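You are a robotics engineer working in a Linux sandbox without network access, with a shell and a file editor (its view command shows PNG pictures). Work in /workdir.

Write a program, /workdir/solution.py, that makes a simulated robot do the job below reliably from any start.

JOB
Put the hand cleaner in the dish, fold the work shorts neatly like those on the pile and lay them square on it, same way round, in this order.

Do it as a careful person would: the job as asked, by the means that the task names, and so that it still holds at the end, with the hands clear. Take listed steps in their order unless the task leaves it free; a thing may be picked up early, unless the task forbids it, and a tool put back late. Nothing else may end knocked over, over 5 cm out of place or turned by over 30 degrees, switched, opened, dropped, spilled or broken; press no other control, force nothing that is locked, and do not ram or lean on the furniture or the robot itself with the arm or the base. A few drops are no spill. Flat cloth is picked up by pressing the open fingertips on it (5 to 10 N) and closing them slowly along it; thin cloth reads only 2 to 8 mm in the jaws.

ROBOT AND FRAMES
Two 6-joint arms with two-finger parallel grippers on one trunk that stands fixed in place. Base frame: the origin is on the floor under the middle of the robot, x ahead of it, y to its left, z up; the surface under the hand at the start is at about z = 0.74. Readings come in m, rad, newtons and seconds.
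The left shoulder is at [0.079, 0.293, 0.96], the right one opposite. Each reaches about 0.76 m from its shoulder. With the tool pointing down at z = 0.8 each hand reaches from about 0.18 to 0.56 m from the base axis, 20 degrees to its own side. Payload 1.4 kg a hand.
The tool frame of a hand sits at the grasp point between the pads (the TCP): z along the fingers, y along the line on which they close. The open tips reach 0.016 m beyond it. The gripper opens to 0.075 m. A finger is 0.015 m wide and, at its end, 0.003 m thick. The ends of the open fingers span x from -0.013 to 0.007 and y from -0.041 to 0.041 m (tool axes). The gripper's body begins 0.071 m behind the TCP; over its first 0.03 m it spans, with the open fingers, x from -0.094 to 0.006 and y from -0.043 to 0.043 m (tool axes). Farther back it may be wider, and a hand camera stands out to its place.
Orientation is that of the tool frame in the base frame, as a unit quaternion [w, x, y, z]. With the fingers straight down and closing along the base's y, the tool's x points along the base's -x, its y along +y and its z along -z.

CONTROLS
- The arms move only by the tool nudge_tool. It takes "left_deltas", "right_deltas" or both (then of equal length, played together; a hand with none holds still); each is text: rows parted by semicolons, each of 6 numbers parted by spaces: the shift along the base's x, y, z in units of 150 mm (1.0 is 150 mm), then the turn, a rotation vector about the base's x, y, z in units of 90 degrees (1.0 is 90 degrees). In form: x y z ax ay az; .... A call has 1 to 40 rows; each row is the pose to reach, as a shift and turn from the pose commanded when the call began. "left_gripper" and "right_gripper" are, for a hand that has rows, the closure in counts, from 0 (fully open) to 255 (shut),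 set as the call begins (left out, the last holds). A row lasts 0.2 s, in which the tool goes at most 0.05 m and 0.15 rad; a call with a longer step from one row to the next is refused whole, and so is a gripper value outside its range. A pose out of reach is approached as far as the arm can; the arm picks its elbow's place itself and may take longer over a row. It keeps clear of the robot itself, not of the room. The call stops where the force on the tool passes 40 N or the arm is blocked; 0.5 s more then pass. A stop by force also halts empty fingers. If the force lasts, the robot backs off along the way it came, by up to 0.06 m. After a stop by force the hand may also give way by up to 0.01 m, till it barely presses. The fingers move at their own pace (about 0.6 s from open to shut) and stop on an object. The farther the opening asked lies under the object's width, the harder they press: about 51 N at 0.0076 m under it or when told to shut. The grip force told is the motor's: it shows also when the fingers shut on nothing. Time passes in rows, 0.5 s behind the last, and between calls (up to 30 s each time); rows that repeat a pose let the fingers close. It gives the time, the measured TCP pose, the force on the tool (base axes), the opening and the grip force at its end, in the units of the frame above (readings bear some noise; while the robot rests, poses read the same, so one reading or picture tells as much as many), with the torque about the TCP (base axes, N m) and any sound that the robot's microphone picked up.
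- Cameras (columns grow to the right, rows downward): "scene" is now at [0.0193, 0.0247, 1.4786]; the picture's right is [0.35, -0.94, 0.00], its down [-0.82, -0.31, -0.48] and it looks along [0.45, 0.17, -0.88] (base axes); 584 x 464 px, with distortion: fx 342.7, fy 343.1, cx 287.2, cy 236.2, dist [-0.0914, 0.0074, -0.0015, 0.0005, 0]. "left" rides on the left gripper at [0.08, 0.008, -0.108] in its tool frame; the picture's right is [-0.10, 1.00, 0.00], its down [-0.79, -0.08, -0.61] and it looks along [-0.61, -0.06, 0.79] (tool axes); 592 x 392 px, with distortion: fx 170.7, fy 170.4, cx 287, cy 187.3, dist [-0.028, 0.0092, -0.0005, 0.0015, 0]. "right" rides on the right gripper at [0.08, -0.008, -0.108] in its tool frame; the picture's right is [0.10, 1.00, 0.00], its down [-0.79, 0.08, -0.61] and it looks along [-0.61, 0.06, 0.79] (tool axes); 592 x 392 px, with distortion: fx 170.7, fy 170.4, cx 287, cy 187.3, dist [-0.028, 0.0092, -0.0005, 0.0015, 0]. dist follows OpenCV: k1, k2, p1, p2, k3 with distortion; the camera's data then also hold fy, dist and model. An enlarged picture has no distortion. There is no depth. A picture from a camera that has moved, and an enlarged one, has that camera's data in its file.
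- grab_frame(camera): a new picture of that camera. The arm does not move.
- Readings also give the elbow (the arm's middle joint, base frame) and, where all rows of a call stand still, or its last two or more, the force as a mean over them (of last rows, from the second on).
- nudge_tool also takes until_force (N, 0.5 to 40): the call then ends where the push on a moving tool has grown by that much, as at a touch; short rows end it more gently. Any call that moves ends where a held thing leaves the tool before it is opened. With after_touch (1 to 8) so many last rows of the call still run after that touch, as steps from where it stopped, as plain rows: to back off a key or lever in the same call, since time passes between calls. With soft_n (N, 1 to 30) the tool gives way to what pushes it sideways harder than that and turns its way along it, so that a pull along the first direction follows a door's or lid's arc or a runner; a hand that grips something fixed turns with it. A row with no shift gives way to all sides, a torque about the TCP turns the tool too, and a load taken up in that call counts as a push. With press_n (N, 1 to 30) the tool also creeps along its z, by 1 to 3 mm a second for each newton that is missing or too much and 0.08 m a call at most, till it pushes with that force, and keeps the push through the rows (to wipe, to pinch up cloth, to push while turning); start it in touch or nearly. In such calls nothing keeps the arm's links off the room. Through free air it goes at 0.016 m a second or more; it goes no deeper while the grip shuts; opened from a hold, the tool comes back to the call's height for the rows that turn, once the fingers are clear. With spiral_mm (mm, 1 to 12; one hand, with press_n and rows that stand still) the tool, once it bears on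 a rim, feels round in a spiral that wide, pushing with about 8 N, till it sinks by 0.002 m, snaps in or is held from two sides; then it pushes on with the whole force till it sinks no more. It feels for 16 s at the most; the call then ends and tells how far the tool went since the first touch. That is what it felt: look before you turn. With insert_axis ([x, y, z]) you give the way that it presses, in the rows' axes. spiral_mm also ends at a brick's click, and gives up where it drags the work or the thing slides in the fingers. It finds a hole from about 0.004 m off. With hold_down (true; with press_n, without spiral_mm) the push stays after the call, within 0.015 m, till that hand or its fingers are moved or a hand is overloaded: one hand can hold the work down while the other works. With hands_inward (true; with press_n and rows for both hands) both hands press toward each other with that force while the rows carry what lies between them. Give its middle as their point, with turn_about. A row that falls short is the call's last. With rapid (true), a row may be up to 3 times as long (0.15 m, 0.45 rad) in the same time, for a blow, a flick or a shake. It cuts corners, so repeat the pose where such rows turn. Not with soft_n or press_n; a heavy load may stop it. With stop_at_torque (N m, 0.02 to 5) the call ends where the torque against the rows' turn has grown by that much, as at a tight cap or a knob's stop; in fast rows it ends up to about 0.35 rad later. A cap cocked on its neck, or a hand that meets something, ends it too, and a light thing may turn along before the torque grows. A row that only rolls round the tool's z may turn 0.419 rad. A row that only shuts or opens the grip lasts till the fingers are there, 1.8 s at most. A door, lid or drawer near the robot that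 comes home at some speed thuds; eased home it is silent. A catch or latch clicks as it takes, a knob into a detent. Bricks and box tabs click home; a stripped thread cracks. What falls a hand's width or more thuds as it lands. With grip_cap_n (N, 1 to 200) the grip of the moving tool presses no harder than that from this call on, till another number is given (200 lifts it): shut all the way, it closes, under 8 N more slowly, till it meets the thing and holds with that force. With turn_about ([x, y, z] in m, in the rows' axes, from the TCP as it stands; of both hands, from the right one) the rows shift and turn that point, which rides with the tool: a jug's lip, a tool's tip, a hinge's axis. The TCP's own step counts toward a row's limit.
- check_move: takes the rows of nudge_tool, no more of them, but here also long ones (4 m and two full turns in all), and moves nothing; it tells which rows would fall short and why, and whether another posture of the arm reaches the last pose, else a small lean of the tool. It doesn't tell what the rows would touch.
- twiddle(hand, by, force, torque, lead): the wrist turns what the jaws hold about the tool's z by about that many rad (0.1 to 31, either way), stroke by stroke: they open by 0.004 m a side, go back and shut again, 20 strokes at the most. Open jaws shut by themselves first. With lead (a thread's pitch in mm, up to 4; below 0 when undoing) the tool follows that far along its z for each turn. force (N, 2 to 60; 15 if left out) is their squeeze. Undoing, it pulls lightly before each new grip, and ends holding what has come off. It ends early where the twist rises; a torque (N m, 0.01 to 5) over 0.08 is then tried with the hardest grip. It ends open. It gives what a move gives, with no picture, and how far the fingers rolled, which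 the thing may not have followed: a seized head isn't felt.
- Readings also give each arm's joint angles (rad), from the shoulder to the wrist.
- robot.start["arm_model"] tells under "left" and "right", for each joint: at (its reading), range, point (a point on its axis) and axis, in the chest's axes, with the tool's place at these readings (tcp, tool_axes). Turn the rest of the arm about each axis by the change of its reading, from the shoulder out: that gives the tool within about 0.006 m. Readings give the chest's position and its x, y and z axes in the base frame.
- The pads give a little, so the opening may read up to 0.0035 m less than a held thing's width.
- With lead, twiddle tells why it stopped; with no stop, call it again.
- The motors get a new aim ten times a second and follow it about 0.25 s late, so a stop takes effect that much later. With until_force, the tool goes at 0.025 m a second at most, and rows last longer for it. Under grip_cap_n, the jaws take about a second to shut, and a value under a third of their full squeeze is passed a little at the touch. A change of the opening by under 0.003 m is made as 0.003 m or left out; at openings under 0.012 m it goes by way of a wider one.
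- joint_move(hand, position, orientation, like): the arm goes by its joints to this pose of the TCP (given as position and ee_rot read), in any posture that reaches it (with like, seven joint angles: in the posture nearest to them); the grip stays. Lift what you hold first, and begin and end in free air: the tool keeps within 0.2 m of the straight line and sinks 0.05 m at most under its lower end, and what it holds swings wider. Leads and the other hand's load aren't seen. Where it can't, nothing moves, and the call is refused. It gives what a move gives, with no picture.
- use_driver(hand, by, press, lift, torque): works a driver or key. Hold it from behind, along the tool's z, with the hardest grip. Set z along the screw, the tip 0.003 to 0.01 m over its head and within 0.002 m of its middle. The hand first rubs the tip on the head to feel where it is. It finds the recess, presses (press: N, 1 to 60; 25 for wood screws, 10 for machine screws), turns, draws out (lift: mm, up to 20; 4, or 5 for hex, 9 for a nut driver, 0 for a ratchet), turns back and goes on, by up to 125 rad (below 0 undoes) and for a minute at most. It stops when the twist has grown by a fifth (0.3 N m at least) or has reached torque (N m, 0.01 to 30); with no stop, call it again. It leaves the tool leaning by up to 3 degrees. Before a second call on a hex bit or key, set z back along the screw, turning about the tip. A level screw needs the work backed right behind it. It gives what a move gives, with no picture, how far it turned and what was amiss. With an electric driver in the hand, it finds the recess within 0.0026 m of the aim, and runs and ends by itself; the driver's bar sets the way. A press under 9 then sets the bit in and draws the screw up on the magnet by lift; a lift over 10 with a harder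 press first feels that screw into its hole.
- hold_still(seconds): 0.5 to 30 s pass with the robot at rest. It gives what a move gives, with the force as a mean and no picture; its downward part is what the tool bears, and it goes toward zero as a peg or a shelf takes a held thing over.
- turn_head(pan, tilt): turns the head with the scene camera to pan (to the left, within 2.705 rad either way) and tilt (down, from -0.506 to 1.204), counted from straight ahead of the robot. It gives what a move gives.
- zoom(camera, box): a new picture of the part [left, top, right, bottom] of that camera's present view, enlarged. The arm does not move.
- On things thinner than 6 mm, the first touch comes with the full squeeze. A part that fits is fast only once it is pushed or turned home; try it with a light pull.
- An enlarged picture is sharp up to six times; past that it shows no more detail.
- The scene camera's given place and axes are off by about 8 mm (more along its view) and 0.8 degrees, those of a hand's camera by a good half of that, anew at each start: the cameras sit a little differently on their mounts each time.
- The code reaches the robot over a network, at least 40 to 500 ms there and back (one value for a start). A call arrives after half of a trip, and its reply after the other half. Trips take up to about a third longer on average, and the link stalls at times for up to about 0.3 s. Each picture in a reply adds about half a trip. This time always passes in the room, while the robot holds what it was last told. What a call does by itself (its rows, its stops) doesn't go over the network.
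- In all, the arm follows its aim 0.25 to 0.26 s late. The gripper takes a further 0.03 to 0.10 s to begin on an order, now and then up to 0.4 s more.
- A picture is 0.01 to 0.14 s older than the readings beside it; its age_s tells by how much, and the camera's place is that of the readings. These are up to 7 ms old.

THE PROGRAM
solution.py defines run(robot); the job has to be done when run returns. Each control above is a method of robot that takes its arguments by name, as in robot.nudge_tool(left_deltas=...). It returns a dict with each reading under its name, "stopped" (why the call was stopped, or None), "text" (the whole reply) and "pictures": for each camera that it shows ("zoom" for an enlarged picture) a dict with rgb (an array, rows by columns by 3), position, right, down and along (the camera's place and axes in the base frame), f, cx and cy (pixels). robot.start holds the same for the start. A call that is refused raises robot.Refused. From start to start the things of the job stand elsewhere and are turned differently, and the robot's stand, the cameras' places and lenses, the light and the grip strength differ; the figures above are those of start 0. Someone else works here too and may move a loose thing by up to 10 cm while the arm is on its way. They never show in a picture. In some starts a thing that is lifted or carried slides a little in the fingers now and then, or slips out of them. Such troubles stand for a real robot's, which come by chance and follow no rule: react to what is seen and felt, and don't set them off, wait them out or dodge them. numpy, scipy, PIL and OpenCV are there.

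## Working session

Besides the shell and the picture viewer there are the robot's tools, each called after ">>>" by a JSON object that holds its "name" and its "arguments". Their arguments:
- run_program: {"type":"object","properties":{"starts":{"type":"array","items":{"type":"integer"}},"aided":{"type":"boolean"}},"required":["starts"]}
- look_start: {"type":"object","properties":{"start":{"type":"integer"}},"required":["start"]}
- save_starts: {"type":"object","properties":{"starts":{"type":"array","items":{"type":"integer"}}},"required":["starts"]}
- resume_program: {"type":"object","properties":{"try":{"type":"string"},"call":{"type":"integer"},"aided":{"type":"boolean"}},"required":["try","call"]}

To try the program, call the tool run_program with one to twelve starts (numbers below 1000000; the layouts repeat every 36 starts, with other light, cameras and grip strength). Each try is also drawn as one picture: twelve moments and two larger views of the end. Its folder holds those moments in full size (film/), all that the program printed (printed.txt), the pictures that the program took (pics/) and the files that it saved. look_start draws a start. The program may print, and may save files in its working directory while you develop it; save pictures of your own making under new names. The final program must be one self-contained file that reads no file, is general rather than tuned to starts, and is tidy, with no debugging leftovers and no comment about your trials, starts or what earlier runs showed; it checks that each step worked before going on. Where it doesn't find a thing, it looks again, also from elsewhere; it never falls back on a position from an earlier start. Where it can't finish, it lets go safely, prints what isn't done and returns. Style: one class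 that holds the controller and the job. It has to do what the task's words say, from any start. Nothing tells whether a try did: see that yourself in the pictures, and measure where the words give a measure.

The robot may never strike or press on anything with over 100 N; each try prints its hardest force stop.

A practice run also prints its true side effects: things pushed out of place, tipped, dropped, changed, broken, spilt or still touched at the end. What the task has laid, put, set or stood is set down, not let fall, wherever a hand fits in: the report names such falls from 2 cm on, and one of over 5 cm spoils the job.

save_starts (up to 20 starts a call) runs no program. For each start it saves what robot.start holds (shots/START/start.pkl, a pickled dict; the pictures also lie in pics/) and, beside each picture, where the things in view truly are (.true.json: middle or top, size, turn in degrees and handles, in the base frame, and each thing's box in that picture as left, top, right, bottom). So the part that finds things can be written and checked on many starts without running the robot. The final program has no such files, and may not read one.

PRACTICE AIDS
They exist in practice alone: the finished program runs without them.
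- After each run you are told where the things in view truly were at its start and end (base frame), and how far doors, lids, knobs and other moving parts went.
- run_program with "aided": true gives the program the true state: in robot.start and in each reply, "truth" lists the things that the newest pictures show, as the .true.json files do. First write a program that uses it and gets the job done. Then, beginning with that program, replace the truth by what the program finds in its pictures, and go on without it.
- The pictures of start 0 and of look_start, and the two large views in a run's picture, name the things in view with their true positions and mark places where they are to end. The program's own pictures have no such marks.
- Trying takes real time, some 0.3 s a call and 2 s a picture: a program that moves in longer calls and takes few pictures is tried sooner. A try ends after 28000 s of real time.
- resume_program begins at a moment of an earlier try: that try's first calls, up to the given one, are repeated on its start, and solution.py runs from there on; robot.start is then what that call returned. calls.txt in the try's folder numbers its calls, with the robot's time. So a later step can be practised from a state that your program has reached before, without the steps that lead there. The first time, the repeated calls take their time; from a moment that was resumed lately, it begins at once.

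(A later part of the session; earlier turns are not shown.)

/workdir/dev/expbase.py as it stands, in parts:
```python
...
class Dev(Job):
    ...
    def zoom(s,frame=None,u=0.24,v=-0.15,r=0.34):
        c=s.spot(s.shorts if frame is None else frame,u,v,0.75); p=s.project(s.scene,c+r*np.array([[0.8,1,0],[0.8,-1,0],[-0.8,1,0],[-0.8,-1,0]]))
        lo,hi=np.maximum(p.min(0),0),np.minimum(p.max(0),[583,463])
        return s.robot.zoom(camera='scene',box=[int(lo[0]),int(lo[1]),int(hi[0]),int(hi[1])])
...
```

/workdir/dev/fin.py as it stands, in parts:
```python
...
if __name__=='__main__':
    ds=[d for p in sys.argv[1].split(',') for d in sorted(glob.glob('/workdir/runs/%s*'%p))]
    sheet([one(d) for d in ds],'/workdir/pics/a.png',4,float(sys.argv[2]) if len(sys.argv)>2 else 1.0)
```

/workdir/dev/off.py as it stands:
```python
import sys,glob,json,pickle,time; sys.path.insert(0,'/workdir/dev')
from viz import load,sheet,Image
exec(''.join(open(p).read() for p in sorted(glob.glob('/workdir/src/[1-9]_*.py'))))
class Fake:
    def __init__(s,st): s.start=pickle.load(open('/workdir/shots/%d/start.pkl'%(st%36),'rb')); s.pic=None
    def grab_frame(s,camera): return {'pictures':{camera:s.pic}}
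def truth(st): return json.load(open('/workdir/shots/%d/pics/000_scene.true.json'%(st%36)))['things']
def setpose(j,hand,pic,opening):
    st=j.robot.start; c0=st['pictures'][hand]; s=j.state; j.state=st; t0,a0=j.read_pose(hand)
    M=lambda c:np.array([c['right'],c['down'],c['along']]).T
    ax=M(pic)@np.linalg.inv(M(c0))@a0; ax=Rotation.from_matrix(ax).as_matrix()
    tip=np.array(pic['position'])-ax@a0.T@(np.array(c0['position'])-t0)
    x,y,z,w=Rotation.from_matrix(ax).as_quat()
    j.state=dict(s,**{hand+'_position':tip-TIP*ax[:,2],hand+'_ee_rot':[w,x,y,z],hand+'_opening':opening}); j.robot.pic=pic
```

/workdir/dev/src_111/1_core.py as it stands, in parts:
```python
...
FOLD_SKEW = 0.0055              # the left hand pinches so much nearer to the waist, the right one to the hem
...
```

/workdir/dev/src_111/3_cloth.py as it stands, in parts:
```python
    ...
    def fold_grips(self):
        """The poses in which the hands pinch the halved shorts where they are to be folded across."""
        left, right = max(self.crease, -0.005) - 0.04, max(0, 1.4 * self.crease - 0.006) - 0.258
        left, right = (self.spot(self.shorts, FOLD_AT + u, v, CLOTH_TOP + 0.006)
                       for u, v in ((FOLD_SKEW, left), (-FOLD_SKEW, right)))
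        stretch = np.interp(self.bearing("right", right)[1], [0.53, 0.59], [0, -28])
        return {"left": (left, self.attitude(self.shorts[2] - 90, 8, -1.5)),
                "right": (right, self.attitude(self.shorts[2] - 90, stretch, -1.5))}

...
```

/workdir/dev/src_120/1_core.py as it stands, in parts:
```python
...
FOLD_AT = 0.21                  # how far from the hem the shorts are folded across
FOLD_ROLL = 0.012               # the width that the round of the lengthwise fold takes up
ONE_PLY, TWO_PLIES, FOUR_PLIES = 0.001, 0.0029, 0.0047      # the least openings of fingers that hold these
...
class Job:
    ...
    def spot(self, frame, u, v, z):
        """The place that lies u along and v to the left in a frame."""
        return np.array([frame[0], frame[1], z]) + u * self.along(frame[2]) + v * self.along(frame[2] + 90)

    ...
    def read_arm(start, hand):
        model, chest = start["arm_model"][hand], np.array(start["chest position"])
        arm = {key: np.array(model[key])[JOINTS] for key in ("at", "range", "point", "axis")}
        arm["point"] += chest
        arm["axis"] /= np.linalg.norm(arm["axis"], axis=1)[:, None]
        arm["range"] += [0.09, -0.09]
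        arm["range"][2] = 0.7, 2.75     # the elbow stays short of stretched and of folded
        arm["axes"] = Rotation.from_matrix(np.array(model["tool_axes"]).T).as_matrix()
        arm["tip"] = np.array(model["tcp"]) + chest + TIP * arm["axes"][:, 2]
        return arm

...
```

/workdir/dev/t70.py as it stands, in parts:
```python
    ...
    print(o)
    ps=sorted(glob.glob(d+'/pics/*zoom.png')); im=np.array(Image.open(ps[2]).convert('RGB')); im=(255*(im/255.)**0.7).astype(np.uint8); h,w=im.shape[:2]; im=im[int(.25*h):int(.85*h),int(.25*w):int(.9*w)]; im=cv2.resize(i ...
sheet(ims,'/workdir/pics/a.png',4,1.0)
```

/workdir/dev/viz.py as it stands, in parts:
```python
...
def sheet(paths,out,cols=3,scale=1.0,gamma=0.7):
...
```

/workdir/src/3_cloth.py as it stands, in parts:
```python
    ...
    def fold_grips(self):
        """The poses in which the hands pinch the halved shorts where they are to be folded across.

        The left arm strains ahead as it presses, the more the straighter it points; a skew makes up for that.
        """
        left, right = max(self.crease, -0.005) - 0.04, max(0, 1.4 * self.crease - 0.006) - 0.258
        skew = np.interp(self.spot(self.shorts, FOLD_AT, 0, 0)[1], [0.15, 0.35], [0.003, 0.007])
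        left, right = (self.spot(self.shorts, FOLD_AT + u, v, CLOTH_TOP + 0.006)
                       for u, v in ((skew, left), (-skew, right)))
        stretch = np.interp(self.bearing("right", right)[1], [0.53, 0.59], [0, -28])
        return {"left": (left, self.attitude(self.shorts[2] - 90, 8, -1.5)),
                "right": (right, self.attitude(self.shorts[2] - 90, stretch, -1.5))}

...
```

>>> {"name": "resume_program", "arguments": {"try": "122_start85", "call": 58, "aided": true}}

```text
start 85: the program ran to its end; ended at 140 s after 49 calls; force stops 0; side effects: none; picture: runs/128_start85/film.png
truly, at the start (base frame, m): hand cleaner middle [0.322, -0.238, 0.798], turned -92.0 degrees; dish top [0.591, -0.059, 0.744], turned -109.0 degrees; blue work shorts middle [0.427, 0.344, 0.743], its own corners (two of the hem, then the upper outer ends) [[0.161, 0.638, 0.746], [0.22, 0.006, 0.746], [0.686, 0.168, 0.747], [0.649, 0.56, 0.751]], the middle of its top edge [0.668, 0.366, 0.742], 100% lying open; folded blue shorts middle [0.325, -0.282, 0.764], turned -91.0 degrees; folded blue shorts middle [0.305, -0.282, 0.748], turned -94.0 degrees; dish middle [0.591, -0.059, 0.75], turned -109.0 degrees
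truly, at the end (base frame, m): hand cleaner middle [0.598, -0.062, 0.77], turned -38.0 degrees; dish top [0.591, -0.059, 0.744], turned -109.0 degrees; blue work shorts middle [0.315, -0.255, 0.781], its own corners (two of the hem, then the upper outer ends) [[0.352, -0.439, 0.772], [0.378, -0.433, 0.775], [0.458, -0.319, 0.775], [0.452, -0.326, 0.792]], the middle of its top edge [0.467, -0.132, 0.787], 30% lying open; folded blue shorts middle [0.325, -0.282, 0.764], turned -91.0 degrees
from 122_start85/half;{} pinch 8.2 6.5; roll 2.04; drawn 28 -40 -57; HANG dif 117 m 220 apart 224; over 20 20 a6 at 66 -36 63 -258; over 11 0 a0 at 51 -35 40 -256; over 7 -6 a-2 at 47 -36 31 -255; RESULT hems 169 -315 / 195 -308 waists 267 -200 / 273 -193 neck 278 -6 top 0.807 m 204 dif 115
```

```bash
cd /workdir/dev; cat > t73.py <<'EOF'
from off import *
ims=[]
ds=[d for p in sys.argv[1].split(',') for d in sorted(glob.glob('/workdir/runs/%s*'%p))]
for k,box in ((-3,(.28,.28,.88,.82)),(-1,(.15,.15,.88,.85))):
  for d in ds:
    ps=sorted(glob.glob(d+'/pics/*zoom.png')); im=np.array(Image.open(ps[k]).convert('RGB')); im=(255*(im/255.)**0.7).astype(np.uint8); h,w=im.shape[:2]; im=im[int(box[1]*h):int(box[3]*h),int(box[0]*w):int(box[2]*w)]; im=cv2.resize(im,(310,230),interpolation=cv2.INTER_AREA); cv2.putText(im,d.split('/')[-1],(4,14),0,0.5,(255,0,0),1); ims.append(im)
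sheet(ims,'/workdir/pics/a.png',len(ds),1.0)
EOF
python t73.py '12[3-8]'
```

```text
(no output)
```

View /workdir/pics/a.png

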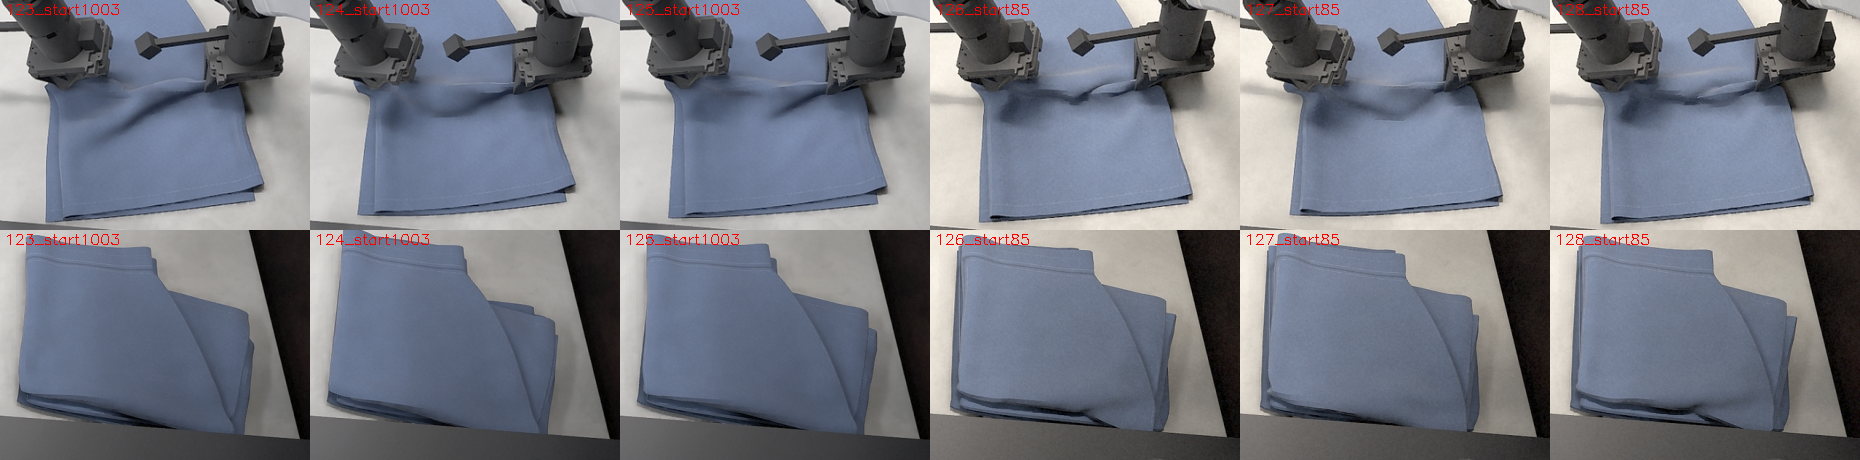

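```bash
cd /workdir; python - <<'EOF'
def rep(p,a,b):
    s=open(p).read(); assert s.count(a)==1,a
    open(p,'w').write(s.replace(a,b))
rep('src/1_core.py','''        arm["range"] += [0.09, -0.09]
''','''        arm["range"] += np.outer([0.09, 0.09, 0.09, 0.09, 0.09, 0.02], [1, -1])
''')
rep('src/1_core.py','''FOLD_ROLL = 0.012 ''','''FOLD_SKEW = 0.0047              # the left hand pinches so much nearer to the waist, the right one to the hem
FOLD_ROLL = 0.012 ''')
p='src/3_cloth.py'
rep(p,'''        """The poses in which the hands pinch the halved shorts where they are to be folded across.

        The left arm strains ahead as it presses, the more the straighter it points; a skew makes up for that.
        """
''','''        """The poses in which the hands pinch the halved shorts where they are to be folded across."""
''')
rep(p,'''        skew = np.interp(self.spot(self.shorts, FOLD_AT, 0, 0)[1], [0.15, 0.35], [0.003, 0.007])
''','')
rep(p,'((skew, left), (-skew, right))','((FOLD_SKEW, left), (-FOLD_SKEW, right))')
EOF
python - <<'EOF'
import glob,re,os
seen={}
for d in sorted(glob.glob('/workdir/runs/*_start*')):
    try: t=open(d+'/printed.txt').read()
    except: continue
    m=re.search(r'jar (True|False); \[jar (\d+)',t)
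    if m: seen.setdefault(int(d.split('start')[1]),[]).append((d.split('/')[-1][:3],m.group(1)[0],int(m.group(2))))
print(len(seen)); print({k:v for k,v in seen.items() if any(x[2]>33 for x in v)})
EOF
grep -il "slip\|slid\|left the tool\|thud" runs/*/printed.txt | wc -l; grep -ih -o "![0-9]* [^;]*\(slip\|left\|thud\|sound\|stopp\)[^;]*" runs/*/printed.txt | sed 's/^![0-9]* //' | cut -c1-90 | sed 's/[0-9.]\+/N/g' | sort | uniq -c | sort -rn | head
```

```text
61
{28: [('036', 'T', 26), ('040', 'T', 26), ('053', 'T', 35)], 29: [('036', 'T', 37), ('040', 'T', 29), ('053', 'T', 31)], 37: [('095', 'T', 77), ('101', 'T', 33)], 61: [('107', 'T', 72)], 73: [('116', 'F', 153)], 78: [('116', 'T', 35)], 80: [('122', 'T', 38)], 87: [('122', 'T', 35)]}
108
    119 N left hand out of reach, approached as far as the arm can: row N (row N: the arm would m
     60 N left hand out of reach, approached as far as the arm can: row N (row N: the arm would 
     11 left an: row N (row N: the arm would meet the robot's body
      7 stopped in row N (left hand): the arm was blocked
      6 stopped in row N (right hand): the force on the tool passed its limit at N N (the reading
      6 stopped in row N (left hand): the held thing left the tool
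      5 left hand out of reach, approached as far as the arm can: row N (row N: joint N at its end
      5 N stopped in row N (left hand): the arm was blocked
      4 the left upper arm leant on something, up to N N
      3 stopped in row N (left hand): the force on the tool passed its limit at N N (the readings
```

```bash
cd /workdir; ls src; cat src/*.py > solution.py; wc solution.py; cat src/*.py | awk 'length>120' | head; python -c "import ast;ast.parse(open('solution.py').read())"
```

```text
1_core.py
2_vision.py
3_cloth.py
4_jar.py
5_run.py
9_main.py
 1058  6606 56437 solution.py
```

```bash
cd /workdir; sed -n 1,520p solution.py
```

```text
"""Put the hand cleaner in the dish, then fold the work shorts and lay them on the pile."""
import re

import cv2
import numpy as np
from scipy import ndimage, optimize
from scipy.spatial.transform import Rotation

HANDS = ("left", "right")
UP = np.array([0.0, 0.0, 1.0])
RING = np.array([[np.cos(angle), np.sin(angle), 0] for angle in np.radians(np.arange(0, 360, 15))])
JOINTS = [0, 1, 3, 4, 5, 6]     # the entries of the joint readings that move
TIP = 0.016                     # from the TCP to the fingertips
WIDE = 0.075                    # the widest opening

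TABLE = 0.74
CLOTH_TOP = TABLE + 0.004
PILE_TOP = TABLE + 0.032
DISH_FLOOR, DISH_RIM = TABLE + 0.004, TABLE + 0.02
DISH_HALF = np.array([0.055, 0.05])
JAR_RADIUS, JAR_HEIGHT = 0.0265, 0.052
JAR_GRIP = 0.036                # the height above its foot at which the hand cleaner is held

# The left half of the flat shorts: (from the hem, from the centre line), crotch first.
HALF = np.array([[191, 0], [179, 12], [158, 18], [0, 35], [0, 317], [167, 303], [192, 287], [248, 281],
                 [300, 267], [348, 249], [398, 226], [445, 200], [485, 197], [481, 150], [481, 0]]) / 1000
OUTLINE = np.r_[HALF, HALF[-2:0:-1] * [1, -1]]
LENGTH = 0.481
FOLDED_LENGTH, FOLDED_WIDTH = 0.272, 0.317
HALVED_WAIST = 0.188            # the width of the waistband once the shorts are halved
FLIP_AT = 0.07                  # how far from the hem the left half is taken to be turned over
BESIDE = 0.004                  # how far beside that half's edge the outer finger is set
FOLD_AT = 0.21                  # how far from the hem the shorts are folded across
FOLD_SKEW = 0.0047              # the left hand pinches so much nearer to the waist, the right one to the hem
FOLD_ROLL = 0.012               # the width that the round of the lengthwise fold takes up
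ONE_PLY, TWO_PLIES, FOUR_PLIES = 0.001, 0.0029, 0.0047      # the least openings of fingers that hold these

# Top views of the table: the x of each row and the y of each column.
CELL = 0.002
GRID = np.dstack(np.meshgrid(np.arange(0.08, 0.96, CELL), np.arange(-0.70, 0.82, CELL), indexing="ij"))


class Job:
    """Controller and job. A pose is (fingertip place, tool axes); a frame is (x, y, yaw) on the table."""

    def __init__(self, robot):
        self.robot = robot
        self.state = robot.start
        self.arms = {hand: self.read_arm(robot.start, hand) for hand in HANDS}
        self.shift = {hand: np.zeros(3) for hand in HANDS}      # true fingertip place less the one read
        self.skew = {hand: np.eye(3) for hand in HANDS}         # true tool axes in those read
        self.mount = {hand: None for hand in HANDS}             # error of the hand camera's place, tool axes
        self.head_error = np.zeros(6)                           # turn and shift of the scene camera
        self.scene = None                                       # the last picture of the scene camera
        self.shorts = self.pile = None                          # frames
        self.jar = self.dish = None
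        self.shorts_mask = self.pile_mask = self.hidden = None  # top views
        self.landmarks = []
        self.crease = 0.0                                       # the v of the lengthwise fold in the shorts' frame
        self.across = {}                                        # the hands' errors where they pinch the second fold
        self.grips = {}                                         # the (u, v) of the shorts that each hand holds
        for hand in HANDS:
            self.fit_mount(hand, self.prepare(robot.start["pictures"][hand]))

    # ---------------------------------------------------------------- geometry

    @staticmethod
    def turn(vector):
        return cv2.Rodrigues(np.array(vector, float))[0]

    @staticmethod
    def between(first, second):
        """The rotation vector that takes the first axes to the second."""
        return Rotation.from_matrix(second @ first.T).as_rotvec()

    @staticmethod
    def attitude(heading, pitch=0.0, lean=0.0):
        """Tool axes from degrees: fingers down, closing across the heading, then pitched along it and leant left."""
        return Rotation.from_euler("ZXY", [heading, lean, -pitch], degrees=True).as_matrix() @ np.diag([-1.0, 1, -1])

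    @staticmethod
    def along(heading):
        return np.array([np.cos(np.radians(heading)), np.sin(np.radians(heading)), 0.0])

    def spot(self, frame, u, v, z):
        """The place that lies u along and v to the left in a frame."""
        return np.array([frame[0], frame[1], z]) + u * self.along(frame[2]) + v * self.along(frame[2] + 90)

    def local(self, frame, points):
        """The (u, v) of places in a frame."""
        axes = np.array([self.along(frame[2])[:2], self.along(frame[2] + 90)[:2]])
        return (points[..., :2] - frame[:2]) @ axes.T

    def shifted(self, frame, u, v=0.0, turn=0.0):
        return np.r_[self.spot(frame, u, v, 0)[:2], frame[2] + turn]

    def bearing(self, hand, place):
        """Direction in degrees and distance of a place from an arm's base."""
        x, y = place[:2] - self.arms[hand]["point"][0, :2]
        return np.degrees(np.arctan2(y, x)), np.hypot(x, y)

    # -------------------------------------------------------------- kinematics

    @staticmethod
    def read_arm(start, hand):
        model, chest = start["arm_model"][hand], np.array(start["chest position"])
        arm = {key: np.array(model[key])[JOINTS] for key in ("at", "range", "point", "axis")}
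        arm["point"] += chest
        arm["axis"] /= np.linalg.norm(arm["axis"], axis=1)[:, None]
        arm["range"] += np.outer([0.09, 0.09, 0.09, 0.09, 0.09, 0.02], [1, -1])
        arm["range"][2] = 0.7, 2.75     # the elbow stays short of stretched and of folded
        arm["axes"] = Rotation.from_matrix(np.array(model["tool_axes"]).T).as_matrix()
        arm["tip"] = np.array(model["tcp"]) + chest + TIP * arm["axes"][:, 2]
        return arm

    def forward(self, hand, joints):
        """Fingertip place, tool axes and Jacobian at these joint angles."""
        arm = self.arms[hand]
        turn, shift, points, axes = np.eye(3), np.zeros(3), [], []
        for point, axis, change in zip(arm["point"], arm["axis"], joints - arm["at"]):
            points.append(turn @ point + shift)
            axes.append(turn @ axis)
            step = self.turn(axis * change)
            shift = shift + turn @ (point - step @ point)
            turn = turn @ step
        tip = turn @ arm["tip"] + shift
        return tip, turn @ arm["axes"], np.c_[np.cross(axes, tip - points), axes].T

    def nearest(self, hand, pose, joints):
        """The pose in reach that keeps the fingertips' place and gives up least of the attitude, and its joints."""
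        low, high = self.arms[hand]["range"].T
        weight = np.array([50.0, 50, 50, 1, 1, 1])

        def errors(joints):
            tip, axes, _ = self.forward(hand, joints)
            return weight * np.r_[tip - pose[0], self.between(pose[1], axes)]

        joints = optimize.least_squares(errors, np.clip(joints, low + 0.01, high - 0.01),
                                        lambda joints: weight[:, None] * self.forward(hand, joints)[2],
                                        (low, high), ftol=1e-5, xtol=1e-4, max_nfev=100).x
        return self.forward(hand, joints)[:2], joints

    # ------------------------------------------------------------------ motion

    def read_pose(self, hand):
        w, x, y, z = self.state[hand + "_ee_rot"]
        axes = Rotation.from_quat([x, y, z, w]).as_matrix()
        return np.array(self.state[hand + "_position"]) + TIP * axes[:, 2], axes

    def pose(self, hand):
        """Where the hand is believed to be: its readings with what its camera last showed of their error."""
        tip, axes = self.read_pose(hand)
        return tip + self.shift[hand], axes @ self.skew[hand]

    def opening(self, hand):
        return self.state[hand + "_opening"]

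    def subdivide(self, paths, step, angle):
        """Paths of equal length, from their second pose on, in steps no longer than these."""
        rows = {hand: [] for hand in paths}
        for legs in zip(*(zip(path, path[1:]) for path in paths.values())):
            turns = [self.between(a[1], b[1]) for a, b in legs]
            lengths = [np.linalg.norm(b[0] - a[0]) / step for a, b in legs]
            count = int(max(lengths + [np.linalg.norm(turn) / angle for turn in turns])) + 1
            for hand, (a, b), turn in zip(paths, legs, turns):
                rows[hand] += [(a[0] + t * (b[0] - a[0]), self.turn(t * turn) @ a[1])
                               for t in np.arange(1, count + 1) / count]
        return rows

    def feasible(self, hand, path):
        joints = np.array(self.state[hand + "_joint angles"])[JOINTS]
        poses = []
        for pose in path:
            pose, joints = self.nearest(hand, pose, joints)
            poses.append(pose)
        return poses

    def as_read(self, hand, pose):
        return pose[0] - self.shift[hand], pose[1] @ self.skew[hand].T

    def deltas(self, rows):
        """The rows of a call. They count from the pose that is read, so the arm's present sag is carried along."""
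        texts = {}
        for hand, poses in rows.items():
            start, start_axes = self.read_pose(hand)
            deltas = [np.r_[(tip - start - TIP * (axes - start_axes)[:, 2]) / 0.15,
                            self.between(start_axes, axes) / (np.pi / 2)] for tip, axes in poses]
            texts[hand + "_deltas"] = "; ".join(" ".join("%.5f" % v for v in row) for row in deltas)
        return texts

    def send(self, rows, opening=None, **options):
        if opening is not None:
            options.update({hand + "_gripper": int(255 * (1 - opening / WIDE)) for hand in rows})
        self.state = self.robot.nudge_tool(**self.deltas(rows), **options)

    def meets_body(self, goals):
        """Whether the robot's body is in the way of these poses, with a little room to spare."""
        rows = {hand: self.feasible(hand, [self.as_read(hand, (tip - [0.004, 0, 0], axes))])
                for hand, (tip, axes) in goals.items()}
        return "body" in self.robot.check_move(**self.deltas(rows))["text"]

    def move(self, goals, speed=0.22, opening=None):
        """Take the hands together through their poses (one, or a list), at m/s. True if they came through."""
        paths = {}
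        for hand, goal in goals.items():
            poses = goal if isinstance(goal, list) else [goal]
            paths[hand] = [self.read_pose(hand)] + [self.as_read(hand, pose) for pose in poses]
        step = 0.2 * speed
        paths = {hand: self.feasible(hand, path) for hand, path in self.subdivide(paths, step, 0.14).items()}
        for _ in range(6):
            rows = self.subdivide({hand: [self.read_pose(hand)] + path for hand, path in paths.items()}, 0.047, 0.147)
            self.send({hand: poses[:40] for hand, poses in rows.items()}, opening)
            if self.state["stopped"]:
                return False
            short = re.search(r"out of reach.*?row (\d+)", self.state["text"])
            paths = {hand: poses[int(short.group(1)) if short else 40:] for hand, poses in rows.items()}
            if not all(paths.values()):
                return not short
        return False

    def miss(self, hand, goal):
        """How far the hand is from the nearest pose in reach; a turn counts as the way of a point 0.12 m off."""
        goal = self.feasible(hand, [self.as_read(hand, goal)])[0]
        tip, axes = self.read_pose(hand)
        return max(np.linalg.norm(goal[0] - tip), 0.12 * np.linalg.norm(self.between(axes, goal[1])))

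    def settle(self, goals, within=0.003):
        """Work off what friction and sag leave between the hands and their poses."""
        for _ in range(4):
            goals = {hand: goal for hand, goal in goals.items() if self.miss(hand, goal) > within}
            if not goals or not self.move(goals, 0.1):
                break

    def stay(self, hands, rows, opening=None, **options):
        self.send({hand: [self.read_pose(hand)] * rows for hand in hands}, opening, **options)

    def rise(self, hands, height, speed=0.15, opening=None):
        return self.move({hand: (self.pose(hand)[0] + height * UP, self.pose(hand)[1]) for hand in hands},
                         speed, opening)

    def park(self, hands=HANDS):
        """Lift the hands out of the scene camera's way; one that the robot's body holds up first goes ahead."""
        for _ in range(3):
            goals = {}
            for hand in hands:
                side = 1 if hand == "left" else -1
                tip, axes = self.pose(hand)
                if tip[2] < 1.12 or side * tip[1] < 0.3:
                    first = np.array([np.clip(tip[0], 0.33, 0.55), tip[1], max(tip[2], 0.88)])
                    goals[hand] = [(first, axes), (np.array([0.38, 0.31 * side, 1.02]), self.attitude(0, 30)),
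                                   (np.array([0.40, 0.35 * side, 1.2]), self.attitude(8 * side, 70))]
            if not goals or self.move(goals):
                return
            self.move({hand: (self.pose(hand)[0] + [0.05, 0, 0], self.pose(hand)[1]) for hand in goals}, 0.1)

    # ------------------------------------------------------------------ vision

    def prepare(self, picture):
        """A picture with its blueness (tint, 0 on what is grey or overexposed) and brightness."""
        view = {key: np.array(value) if isinstance(value, list) else value for key, value in picture.items()}
        smooth = cv2.GaussianBlur(view["rgb"].astype(np.float32), (0, 0), 0.6)
        tint, light = np.log((smooth[..., 2] + 10) / (smooth[..., 0] + 10)), smooth.mean(2)
        grey = tint[(light > min(100, np.percentile(light, 70))) & (tint < 0.06)]
        unclipped = np.interp(smooth.min(2), [195, 235], [1, 0])
        view.update(tint=unclipped * (tint - (np.median(grey) if grey.size else 0)), light=light)
        return view

    @staticmethod
    def moved(view, turn, shift, about):
        axes = {key: turn @ view[key] for key in ("right", "down", "along")}
        return dict(view, position=about + shift + turn @ (view["position"] - about), **axes)

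    @staticmethod
    def lens(view):
        return np.array([[view["f"], 0, view["cx"]], [0, view["fy"], view["cy"]], [0, 0, 1]]), view["dist"]

    @staticmethod
    def project(view, points):
        offset = points - view["position"]
        depth = np.maximum(offset @ view["along"], 1e-3)
        x, y = (np.clip(offset @ view[axis] / depth, -2.4, 2.4) for axis in ("right", "down"))
        k1, k2, p1, p2, k3 = view["dist"]
        r = x * x + y * y
        gain = 1 + r * (k1 + r * (k2 + r * k3))
        return np.stack([view["cx"] + view["f"] * (x * gain + 2 * p1 * x * y + p2 * (r + 2 * x * x)),
                         view["cy"] + view["fy"] * (y * gain + 2 * p2 * x * y + p1 * (r + 2 * y * y))], -1)

    def rays(self, view, pixels):
        flat = cv2.undistortPoints(np.array(pixels, float).reshape(-1, 1, 2), *self.lens(view))[:, 0]
        return flat[:, :1] * view["right"] + flat[:, 1:] * view["down"] + view["along"]

    @staticmethod
    def land(origin, rays, z):
        return origin + rays * (z - origin[2]) / np.minimum(rays[:, 2:], -1e-3)

    def top_view(self, view, image, z):
        pixels = self.project(view, np.dstack([GRID, np.full(GRID.shape[:2], z)])).astype(np.float32)
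        return cv2.remap(image.astype(np.float32), pixels[..., 0], pixels[..., 1], cv2.INTER_LINEAR)

    @staticmethod
    def lookup(field, points):
        cells = np.moveaxis((points[..., :2] - GRID[0, 0]) / CELL, -1, 0)
        return ndimage.map_coordinates(field, cells, order=1, mode="nearest")

    @staticmethod
    def distances(mask):
        """The distance from a mask's rim, negative within it."""
        outside, inside = ndimage.distance_transform_edt(~mask), ndimage.distance_transform_edt(mask)
        return CELL * np.where(mask, 0.5 - inside, outside - 0.5)

    @staticmethod
    def off_polygon(polygon, points):
        """The distance from a clockwise polygon, negative within it."""
        sides, offsets = np.roll(polygon, -1, 0) - polygon, points[:, None] - polygon
        share = np.clip((offsets * sides).sum(-1) / (sides * sides).sum(-1), 0, 1)
        gaps = np.linalg.norm(offsets - share[..., None] * sides, axis=-1)
        side, each = gaps.argmin(1), np.arange(len(points))
        cross = sides[side, 0] * offsets[each, side, 1] - sides[side, 1] * offsets[each, side, 0]
        return gaps[each, side] * np.sign(cross)

    @staticmethod
    def blobs(mask, least):
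        """The connected parts of a mask, largest first."""
        labels, _ = ndimage.label(mask)
        sizes = np.bincount(labels.ravel())
        return [labels == k for k in np.argsort(-sizes) if k and sizes[k] >= least]

    @staticmethod
    def blue(view):
        return ndimage.binary_opening((view["tint"] > 0.18) & (view["light"] > 30), iterations=2)

    def cloth_edges(self, view):
        """Rays to where blue cloth ends against the bright table."""
        level = view["tint"] - 0.17
        bright = ndimage.maximum_filter(np.where(level < -0.08, view["light"], 0), 5)
        wanted = ndimage.binary_dilation(self.blue(view), iterations=2) & (bright > 0.55 * np.percentile(bright, 95))
        pixels = []
        for down, right in ((0, 1), (1, 0)):
            here, there = level[:-1, :-1], np.roll(level, (-down, -right), (0, 1))[:-1, :-1]
            row, column = np.nonzero((here * there < 0) & wanted[:-1, :-1])
            share = here[row, column] / (here - there)[row, column]
            pixels.append(np.c_[column + share * right, row + share * down])
        pixels = np.concatenate(pixels)
        return self.rays(view, pixels) if len(pixels) else np.zeros((0, 3))

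    def look(self):
        """A new, corrected picture of the scene camera."""
        view = self.prepare(self.robot.grab_frame(camera="scene")["pictures"]["scene"])
        self.scene = self.moved(view, self.turn(self.head_error[:3]), self.head_error[3:], view["position"])
        return self.scene

    def find_flat_shorts(self):
        """Fit the shorts' outline. Till they are handled, it also shows the scene camera's error in tilt and height."""
        view = self.scene
        doubt, slack = (0.02, 0.008) if self.grips else (1, 0.003)
        parts = self.blobs(self.top_view(view, self.blue(view), CLOTH_TOP) > 0.5, 0.15 / CELL ** 2)
        if not parts:
            return False
        rays = self.cloth_edges(view)
        rays = rays[self.lookup(self.distances(parts[0]), self.land(view["position"], rays, CLOTH_TOP)) < 0.01][::3]

        def misses(x):
            points = self.land(view["position"] + x[3:6], rays @ self.turn(x[:3]).T, CLOTH_TOP)
            return self.off_polygon(OUTLINE, self.local(x[6:9], points)) - x[9]

        centre = GRID[parts[0]].mean(0)
        x = min((np.r_[np.zeros(6), centre - 0.22 * self.along(yaw)[:2], yaw, 0] for yaw in range(-180, 180, 10)),
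                key=lambda guess: np.minimum(np.abs(misses(guess)), 0.05).sum())
        for noise in (0.02, 0.002):
            x = optimize.least_squares(
                lambda x: np.r_[np.arcsinh(misses(x) / noise), x[:6] / np.repeat([0.014, 0.009], 3) / doubt,
                                x[9] / 0.0005], x, x_scale=[0.01] * 8 + [1, 0.001]).x
        if np.percentile(np.abs(misses(x)), 70) > slack:
            return False
        self.shorts = x[6:9]
        self.head_error += x[:6]
        self.scene = self.moved(view, self.turn(x[:3]), x[3:6], view["position"])
        return True

    def find_pile(self):
        """The frame of the pile's top garment: its near left corner, and the way to its waistband."""
        cloth = self.blue(self.scene) | ndimage.binary_dilation(self.orange(self.scene))
        low, high = (self.top_view(self.scene, cloth, z) > 0.5 for z in (CLOTH_TOP, PILE_TOP))
        flat = self.local(self.shorts, GRID)
        flat = (flat[..., 0] > -0.02) & (np.abs(flat[..., 1]) < self.half_width(flat[..., 0]) + 0.008)
        parts = [part for part in self.blobs(low & high & ~flat, 0.04 / CELL ** 2) if part.sum() < 0.11 / CELL ** 2]
        if not parts:
            return False
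        footprint = ndimage.binary_fill_holes(parts[0])
        columns = np.nonzero(footprint.any(0))[0]
        columns = columns[int(0.5 * len(columns)):int(0.9 * len(columns))]
        far = GRID[len(GRID) - 1 - footprint[::-1, columns].argmax(0), columns]
        yaw = -np.degrees(np.arctan(np.polyfit(far[:, 1], far[:, 0], 1)[0]))
        frame = np.r_[far.mean(0), yaw]
        u, v = self.local(frame, GRID[footprint]).T
        self.pile = np.r_[self.spot(frame, -FOLDED_LENGTH + 0.004, v[np.abs(u + 0.1) < 0.05].max(), 0)[:2], yaw]
        self.pile_mask = footprint
        return True

    def over_pile(self, place, margin):
        return self.pile_mask is not None and self.lookup(self.distances(self.pile_mask), place[None])[0] < margin

    @staticmethod
    def half_width(u):
        return np.interp(u, HALF[4:-2, 0], HALF[4:-2, 1])

    def line_image(self, view, scale):
        """The sharp edges of grey things, each as the cosine and sine of twice its direction; shadows drop out."""
        light = ndimage.gaussian_filter(view["light"], scale - 1)
        down, right = np.gradient(light / np.percentile(light, 90))
        steep = np.hypot(down, right)
        sharp = np.clip((steep - ndimage.grey_opening(steep, int(5 * scale))) * scale / 0.02, 0, 1)
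        sharp[ndimage.binary_dilation(self.blue(view) | self.orange(view), iterations=3)] = 0
        twice = 2 * np.arctan2(right, -down)
        return np.dstack([sharp * np.cos(twice), sharp * np.sin(twice)]).astype(np.float32)

    def find_dish(self, view, near, spread):
        """The dish's floor as (x, y, z, tilt about x and y, yaw): where its model lies best on the edges seen.

        It is sought within a spread about a guess, and at each quarter turn of that.
        """
        outward = np.array([[1, 0], [0, 1], [-1, 0], [0, -1]])
        square = outward[:, None] + np.linspace(-0.8, 0.8, 7)[:, None] * outward[:, None, ::-1]
        model = np.array([np.dstack([square * (DISH_HALF - inset), np.full((4, 7), z - DISH_FLOOR)])
                          for inset, z in ((0.001, DISH_RIM), (0.001, TABLE), (0.007, DISH_FLOOR + 0.002))])

        def scores(x, lines):
            axes = (Rotation.from_rotvec(x[:, 3:] * [1, 1, 0]) * Rotation.from_rotvec(x[:, 3:] * [0, 0, 1])).as_matrix()
            pixels = self.project(view, x[:, None, :3] + model.reshape(-1, 3) @ axes.transpose(0, 2, 1))
            seen = cv2.remap(lines, pixels.astype(np.float32), None, cv2.INTER_LINEAR).reshape(-1, 3, 4, 7, 2).mean(3)
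            way = (pixels[:, 6::7] - pixels[:, ::7]).reshape(-1, 3, 4, 2)
            twice = 2 * np.arctan2(way[..., 1], way[..., 0])
            rim, foot, floor = np.moveaxis(seen[..., 0] * np.cos(twice) + seen[..., 1] * np.sin(twice), 1, 0)
            facing = ((view["position"] - x[:, :3])[:, None] @ axes[..., :2] @ outward.T)[:, 0] > 0.05
            sides = np.sqrt(np.maximum(rim + np.where(facing, foot, floor), 0) / 2 + 0.01)
            edge_on = np.maximum(np.cos(twice[:, 0] - np.roll(twice[:, 0], 1, 1)).mean(1) - 0.4, 0)
            return sides.mean(1) - edge_on - ((x - near) / spread) ** 2 @ [0.04, 0.04, 0.02, 0.01, 0.01, 0]

        random, pixel = np.random.default_rng(0), np.linalg.norm(near[:3] - view["position"]) / view["f"]
        lines = np.mean([self.line_image(view, scale) for scale in (1, np.clip(0.002 / pixel, 1, 2.2))], 0)
        x = near + random.uniform(-1, 1, (30000, 6)) * spread
        x[:, 5] += np.pi / 2 * random.integers(4, size=len(x))
        for step in np.geomspace(0.007, 0.0007, 14):
            x = x[np.argsort(-scores(x, cv2.GaussianBlur(lines, (0, 0), 0.5 + 0.6 * step / pixel)))[:200]]
            noise = step * np.r_[1, 1, np.multiply([35, 80, 80], spread[2:5]), 20]
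            x = np.r_[x, np.repeat(x, 12, 0) + noise * random.normal(size=(2400, 6))]
        return x[0] if scores(x[:1], lines)[0] > 0.63 else None

    @staticmethod
    def orange(view):
        return ndimage.binary_opening(view["tint"] < np.where(view["rgb"][..., 0] > 235, -0.25, -0.55))

    def find_jar(self, view, z, slack, misfit=np.inf):
        """The foot of the hand cleaner, from its orange outline; its height is z, give or take slack.

        The outline is tried with and without the duller orange around it, which may be shade or a reflection.
        """
        orange = self.orange(view)
        parts = [part for part in self.blobs(orange, 60)[:4] if np.percentile(view["tint"][part], 25)
                 < np.interp(np.median(view["light"][part]), [30, 150], [-0.85, -0.6])]
        if not parts:
            return None
        dull = ndimage.binary_erosion(ndimage.binary_opening(view["tint"] < -0.28, iterations=3))
        model = np.r_[JAR_RADIUS * RING, (JAR_RADIUS + 0.001) * RING + JAR_HEIGHT * UP]

        def fit(mask):
            pixels = np.argwhere(mask)[:, ::-1]
            ray = self.rays(view, pixels.mean(0))[0]
            guess = view["position"] + ray * view["f"] * 0.055 / np.sqrt(len(pixels)) - JAR_HEIGHT / 2 * UP
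            extents = (pixels @ RING[:, :2].T).max(0) + 0.3
            return optimize.least_squares(
                lambda foot: np.r_[np.arcsinh((self.project(view, foot + model) @ RING[:, :2].T).max(0) - extents),
                                   3 * (foot[2] - z) / slack], guess, x_scale=0.01)

        best = min(fit(parts[0]), fit(ndimage.binary_propagation(parts[0], mask=orange | dull)), key=lambda f: f.cost)
        return best.x if best.cost < misfit else None

    def fit_mount(self, hand, view):
        """Learn the error of a hand camera's place from where it shows the open fingertips."""
        tip, axes = self.read_pose(hand)
        ends = np.array([tip + axes @ [0.007, side * (self.opening(hand) / 2 + 0.0025), 0] for side in (-1, 1)])
        dark = (np.abs(view["tint"] + 0.1) < 0.3) & (view["light"] < 0.55 * np.percentile(view["light"], 92))
        seen = []
        for u, v in self.project(view, ends).round().astype(int):
            window = ndimage.binary_opening(dark[v - 20:v + 31, u - 20:u + 21], np.ones((2, 2)))
            parts = [np.nonzero(part) for part in self.blobs(window, 30) if part[-1].any() and not part[0].any()]
            wedges = [(row, column) for row, column in parts if np.ptp(column[row <= row.min() + 8]) < 14]
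            if not wedges:
                return
            row, column = wedges[0]
            seen.append([column[row <= row.min() + 2].mean() + u - 20, row.min() + v - 20.5])
        fit = optimize.least_squares(lambda x: np.r_[(self.project(view, ends - axes @ x) - seen).ravel(), x / 0.005],
                                     np.zeros(3), x_scale=0.01)
        if fit.cost < 8:
            self.mount[hand] = fit.x

    def peer(self, hand):
        """A new picture of a hand's camera, placed where that hand is believed to be."""
        view = self.prepare(self.robot.grab_frame(camera=hand)["pictures"][hand])
        if self.mount[hand] is None and self.opening(hand) > 0.07:
            self.fit_mount(hand, view)
        tip, axes = self.read_pose(hand)
        if self.mount[hand] is not None:
            view["position"] = view["position"] + axes @ self.mount[hand]
        return self.moved(view, axes @ self.skew[hand] @ axes.T, self.shift[hand], tip)

    def map_cloth(self, thickness):
        """Note the outlines of the pile and of the shorts, as thick as given, for the hands to find their way by."""
        blue = self.blue(self.scene)
        levels = (CLOTH_TOP, CLOTH_TOP + thickness)
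        shorts = np.all([self.top_view(self.scene, blue, z) > 0.5 for z in levels], 0)
        shorts &= ~ndimage.binary_dilation(self.pile_mask, iterations=8)
        self.shorts_mask = (self.blobs(shorts, 1) or [shorts])[0]
        self.landmarks = [(self.distances(self.shorts_mask), levels),
                          (self.distances(self.pile_mask), (CLOTH_TOP, PILE_TOP - 0.004))]
        light = self.top_view(self.scene, np.where(blue, 255, self.scene["light"]), CLOTH_TOP)
        self.hidden = ndimage.binary_dilation((light < 0.5 * np.percentile(light[light < 250], 90))
                                              & (GRID[..., 0] < 0.24), iterations=8).astype(float)

    def locate(self, hand):
```

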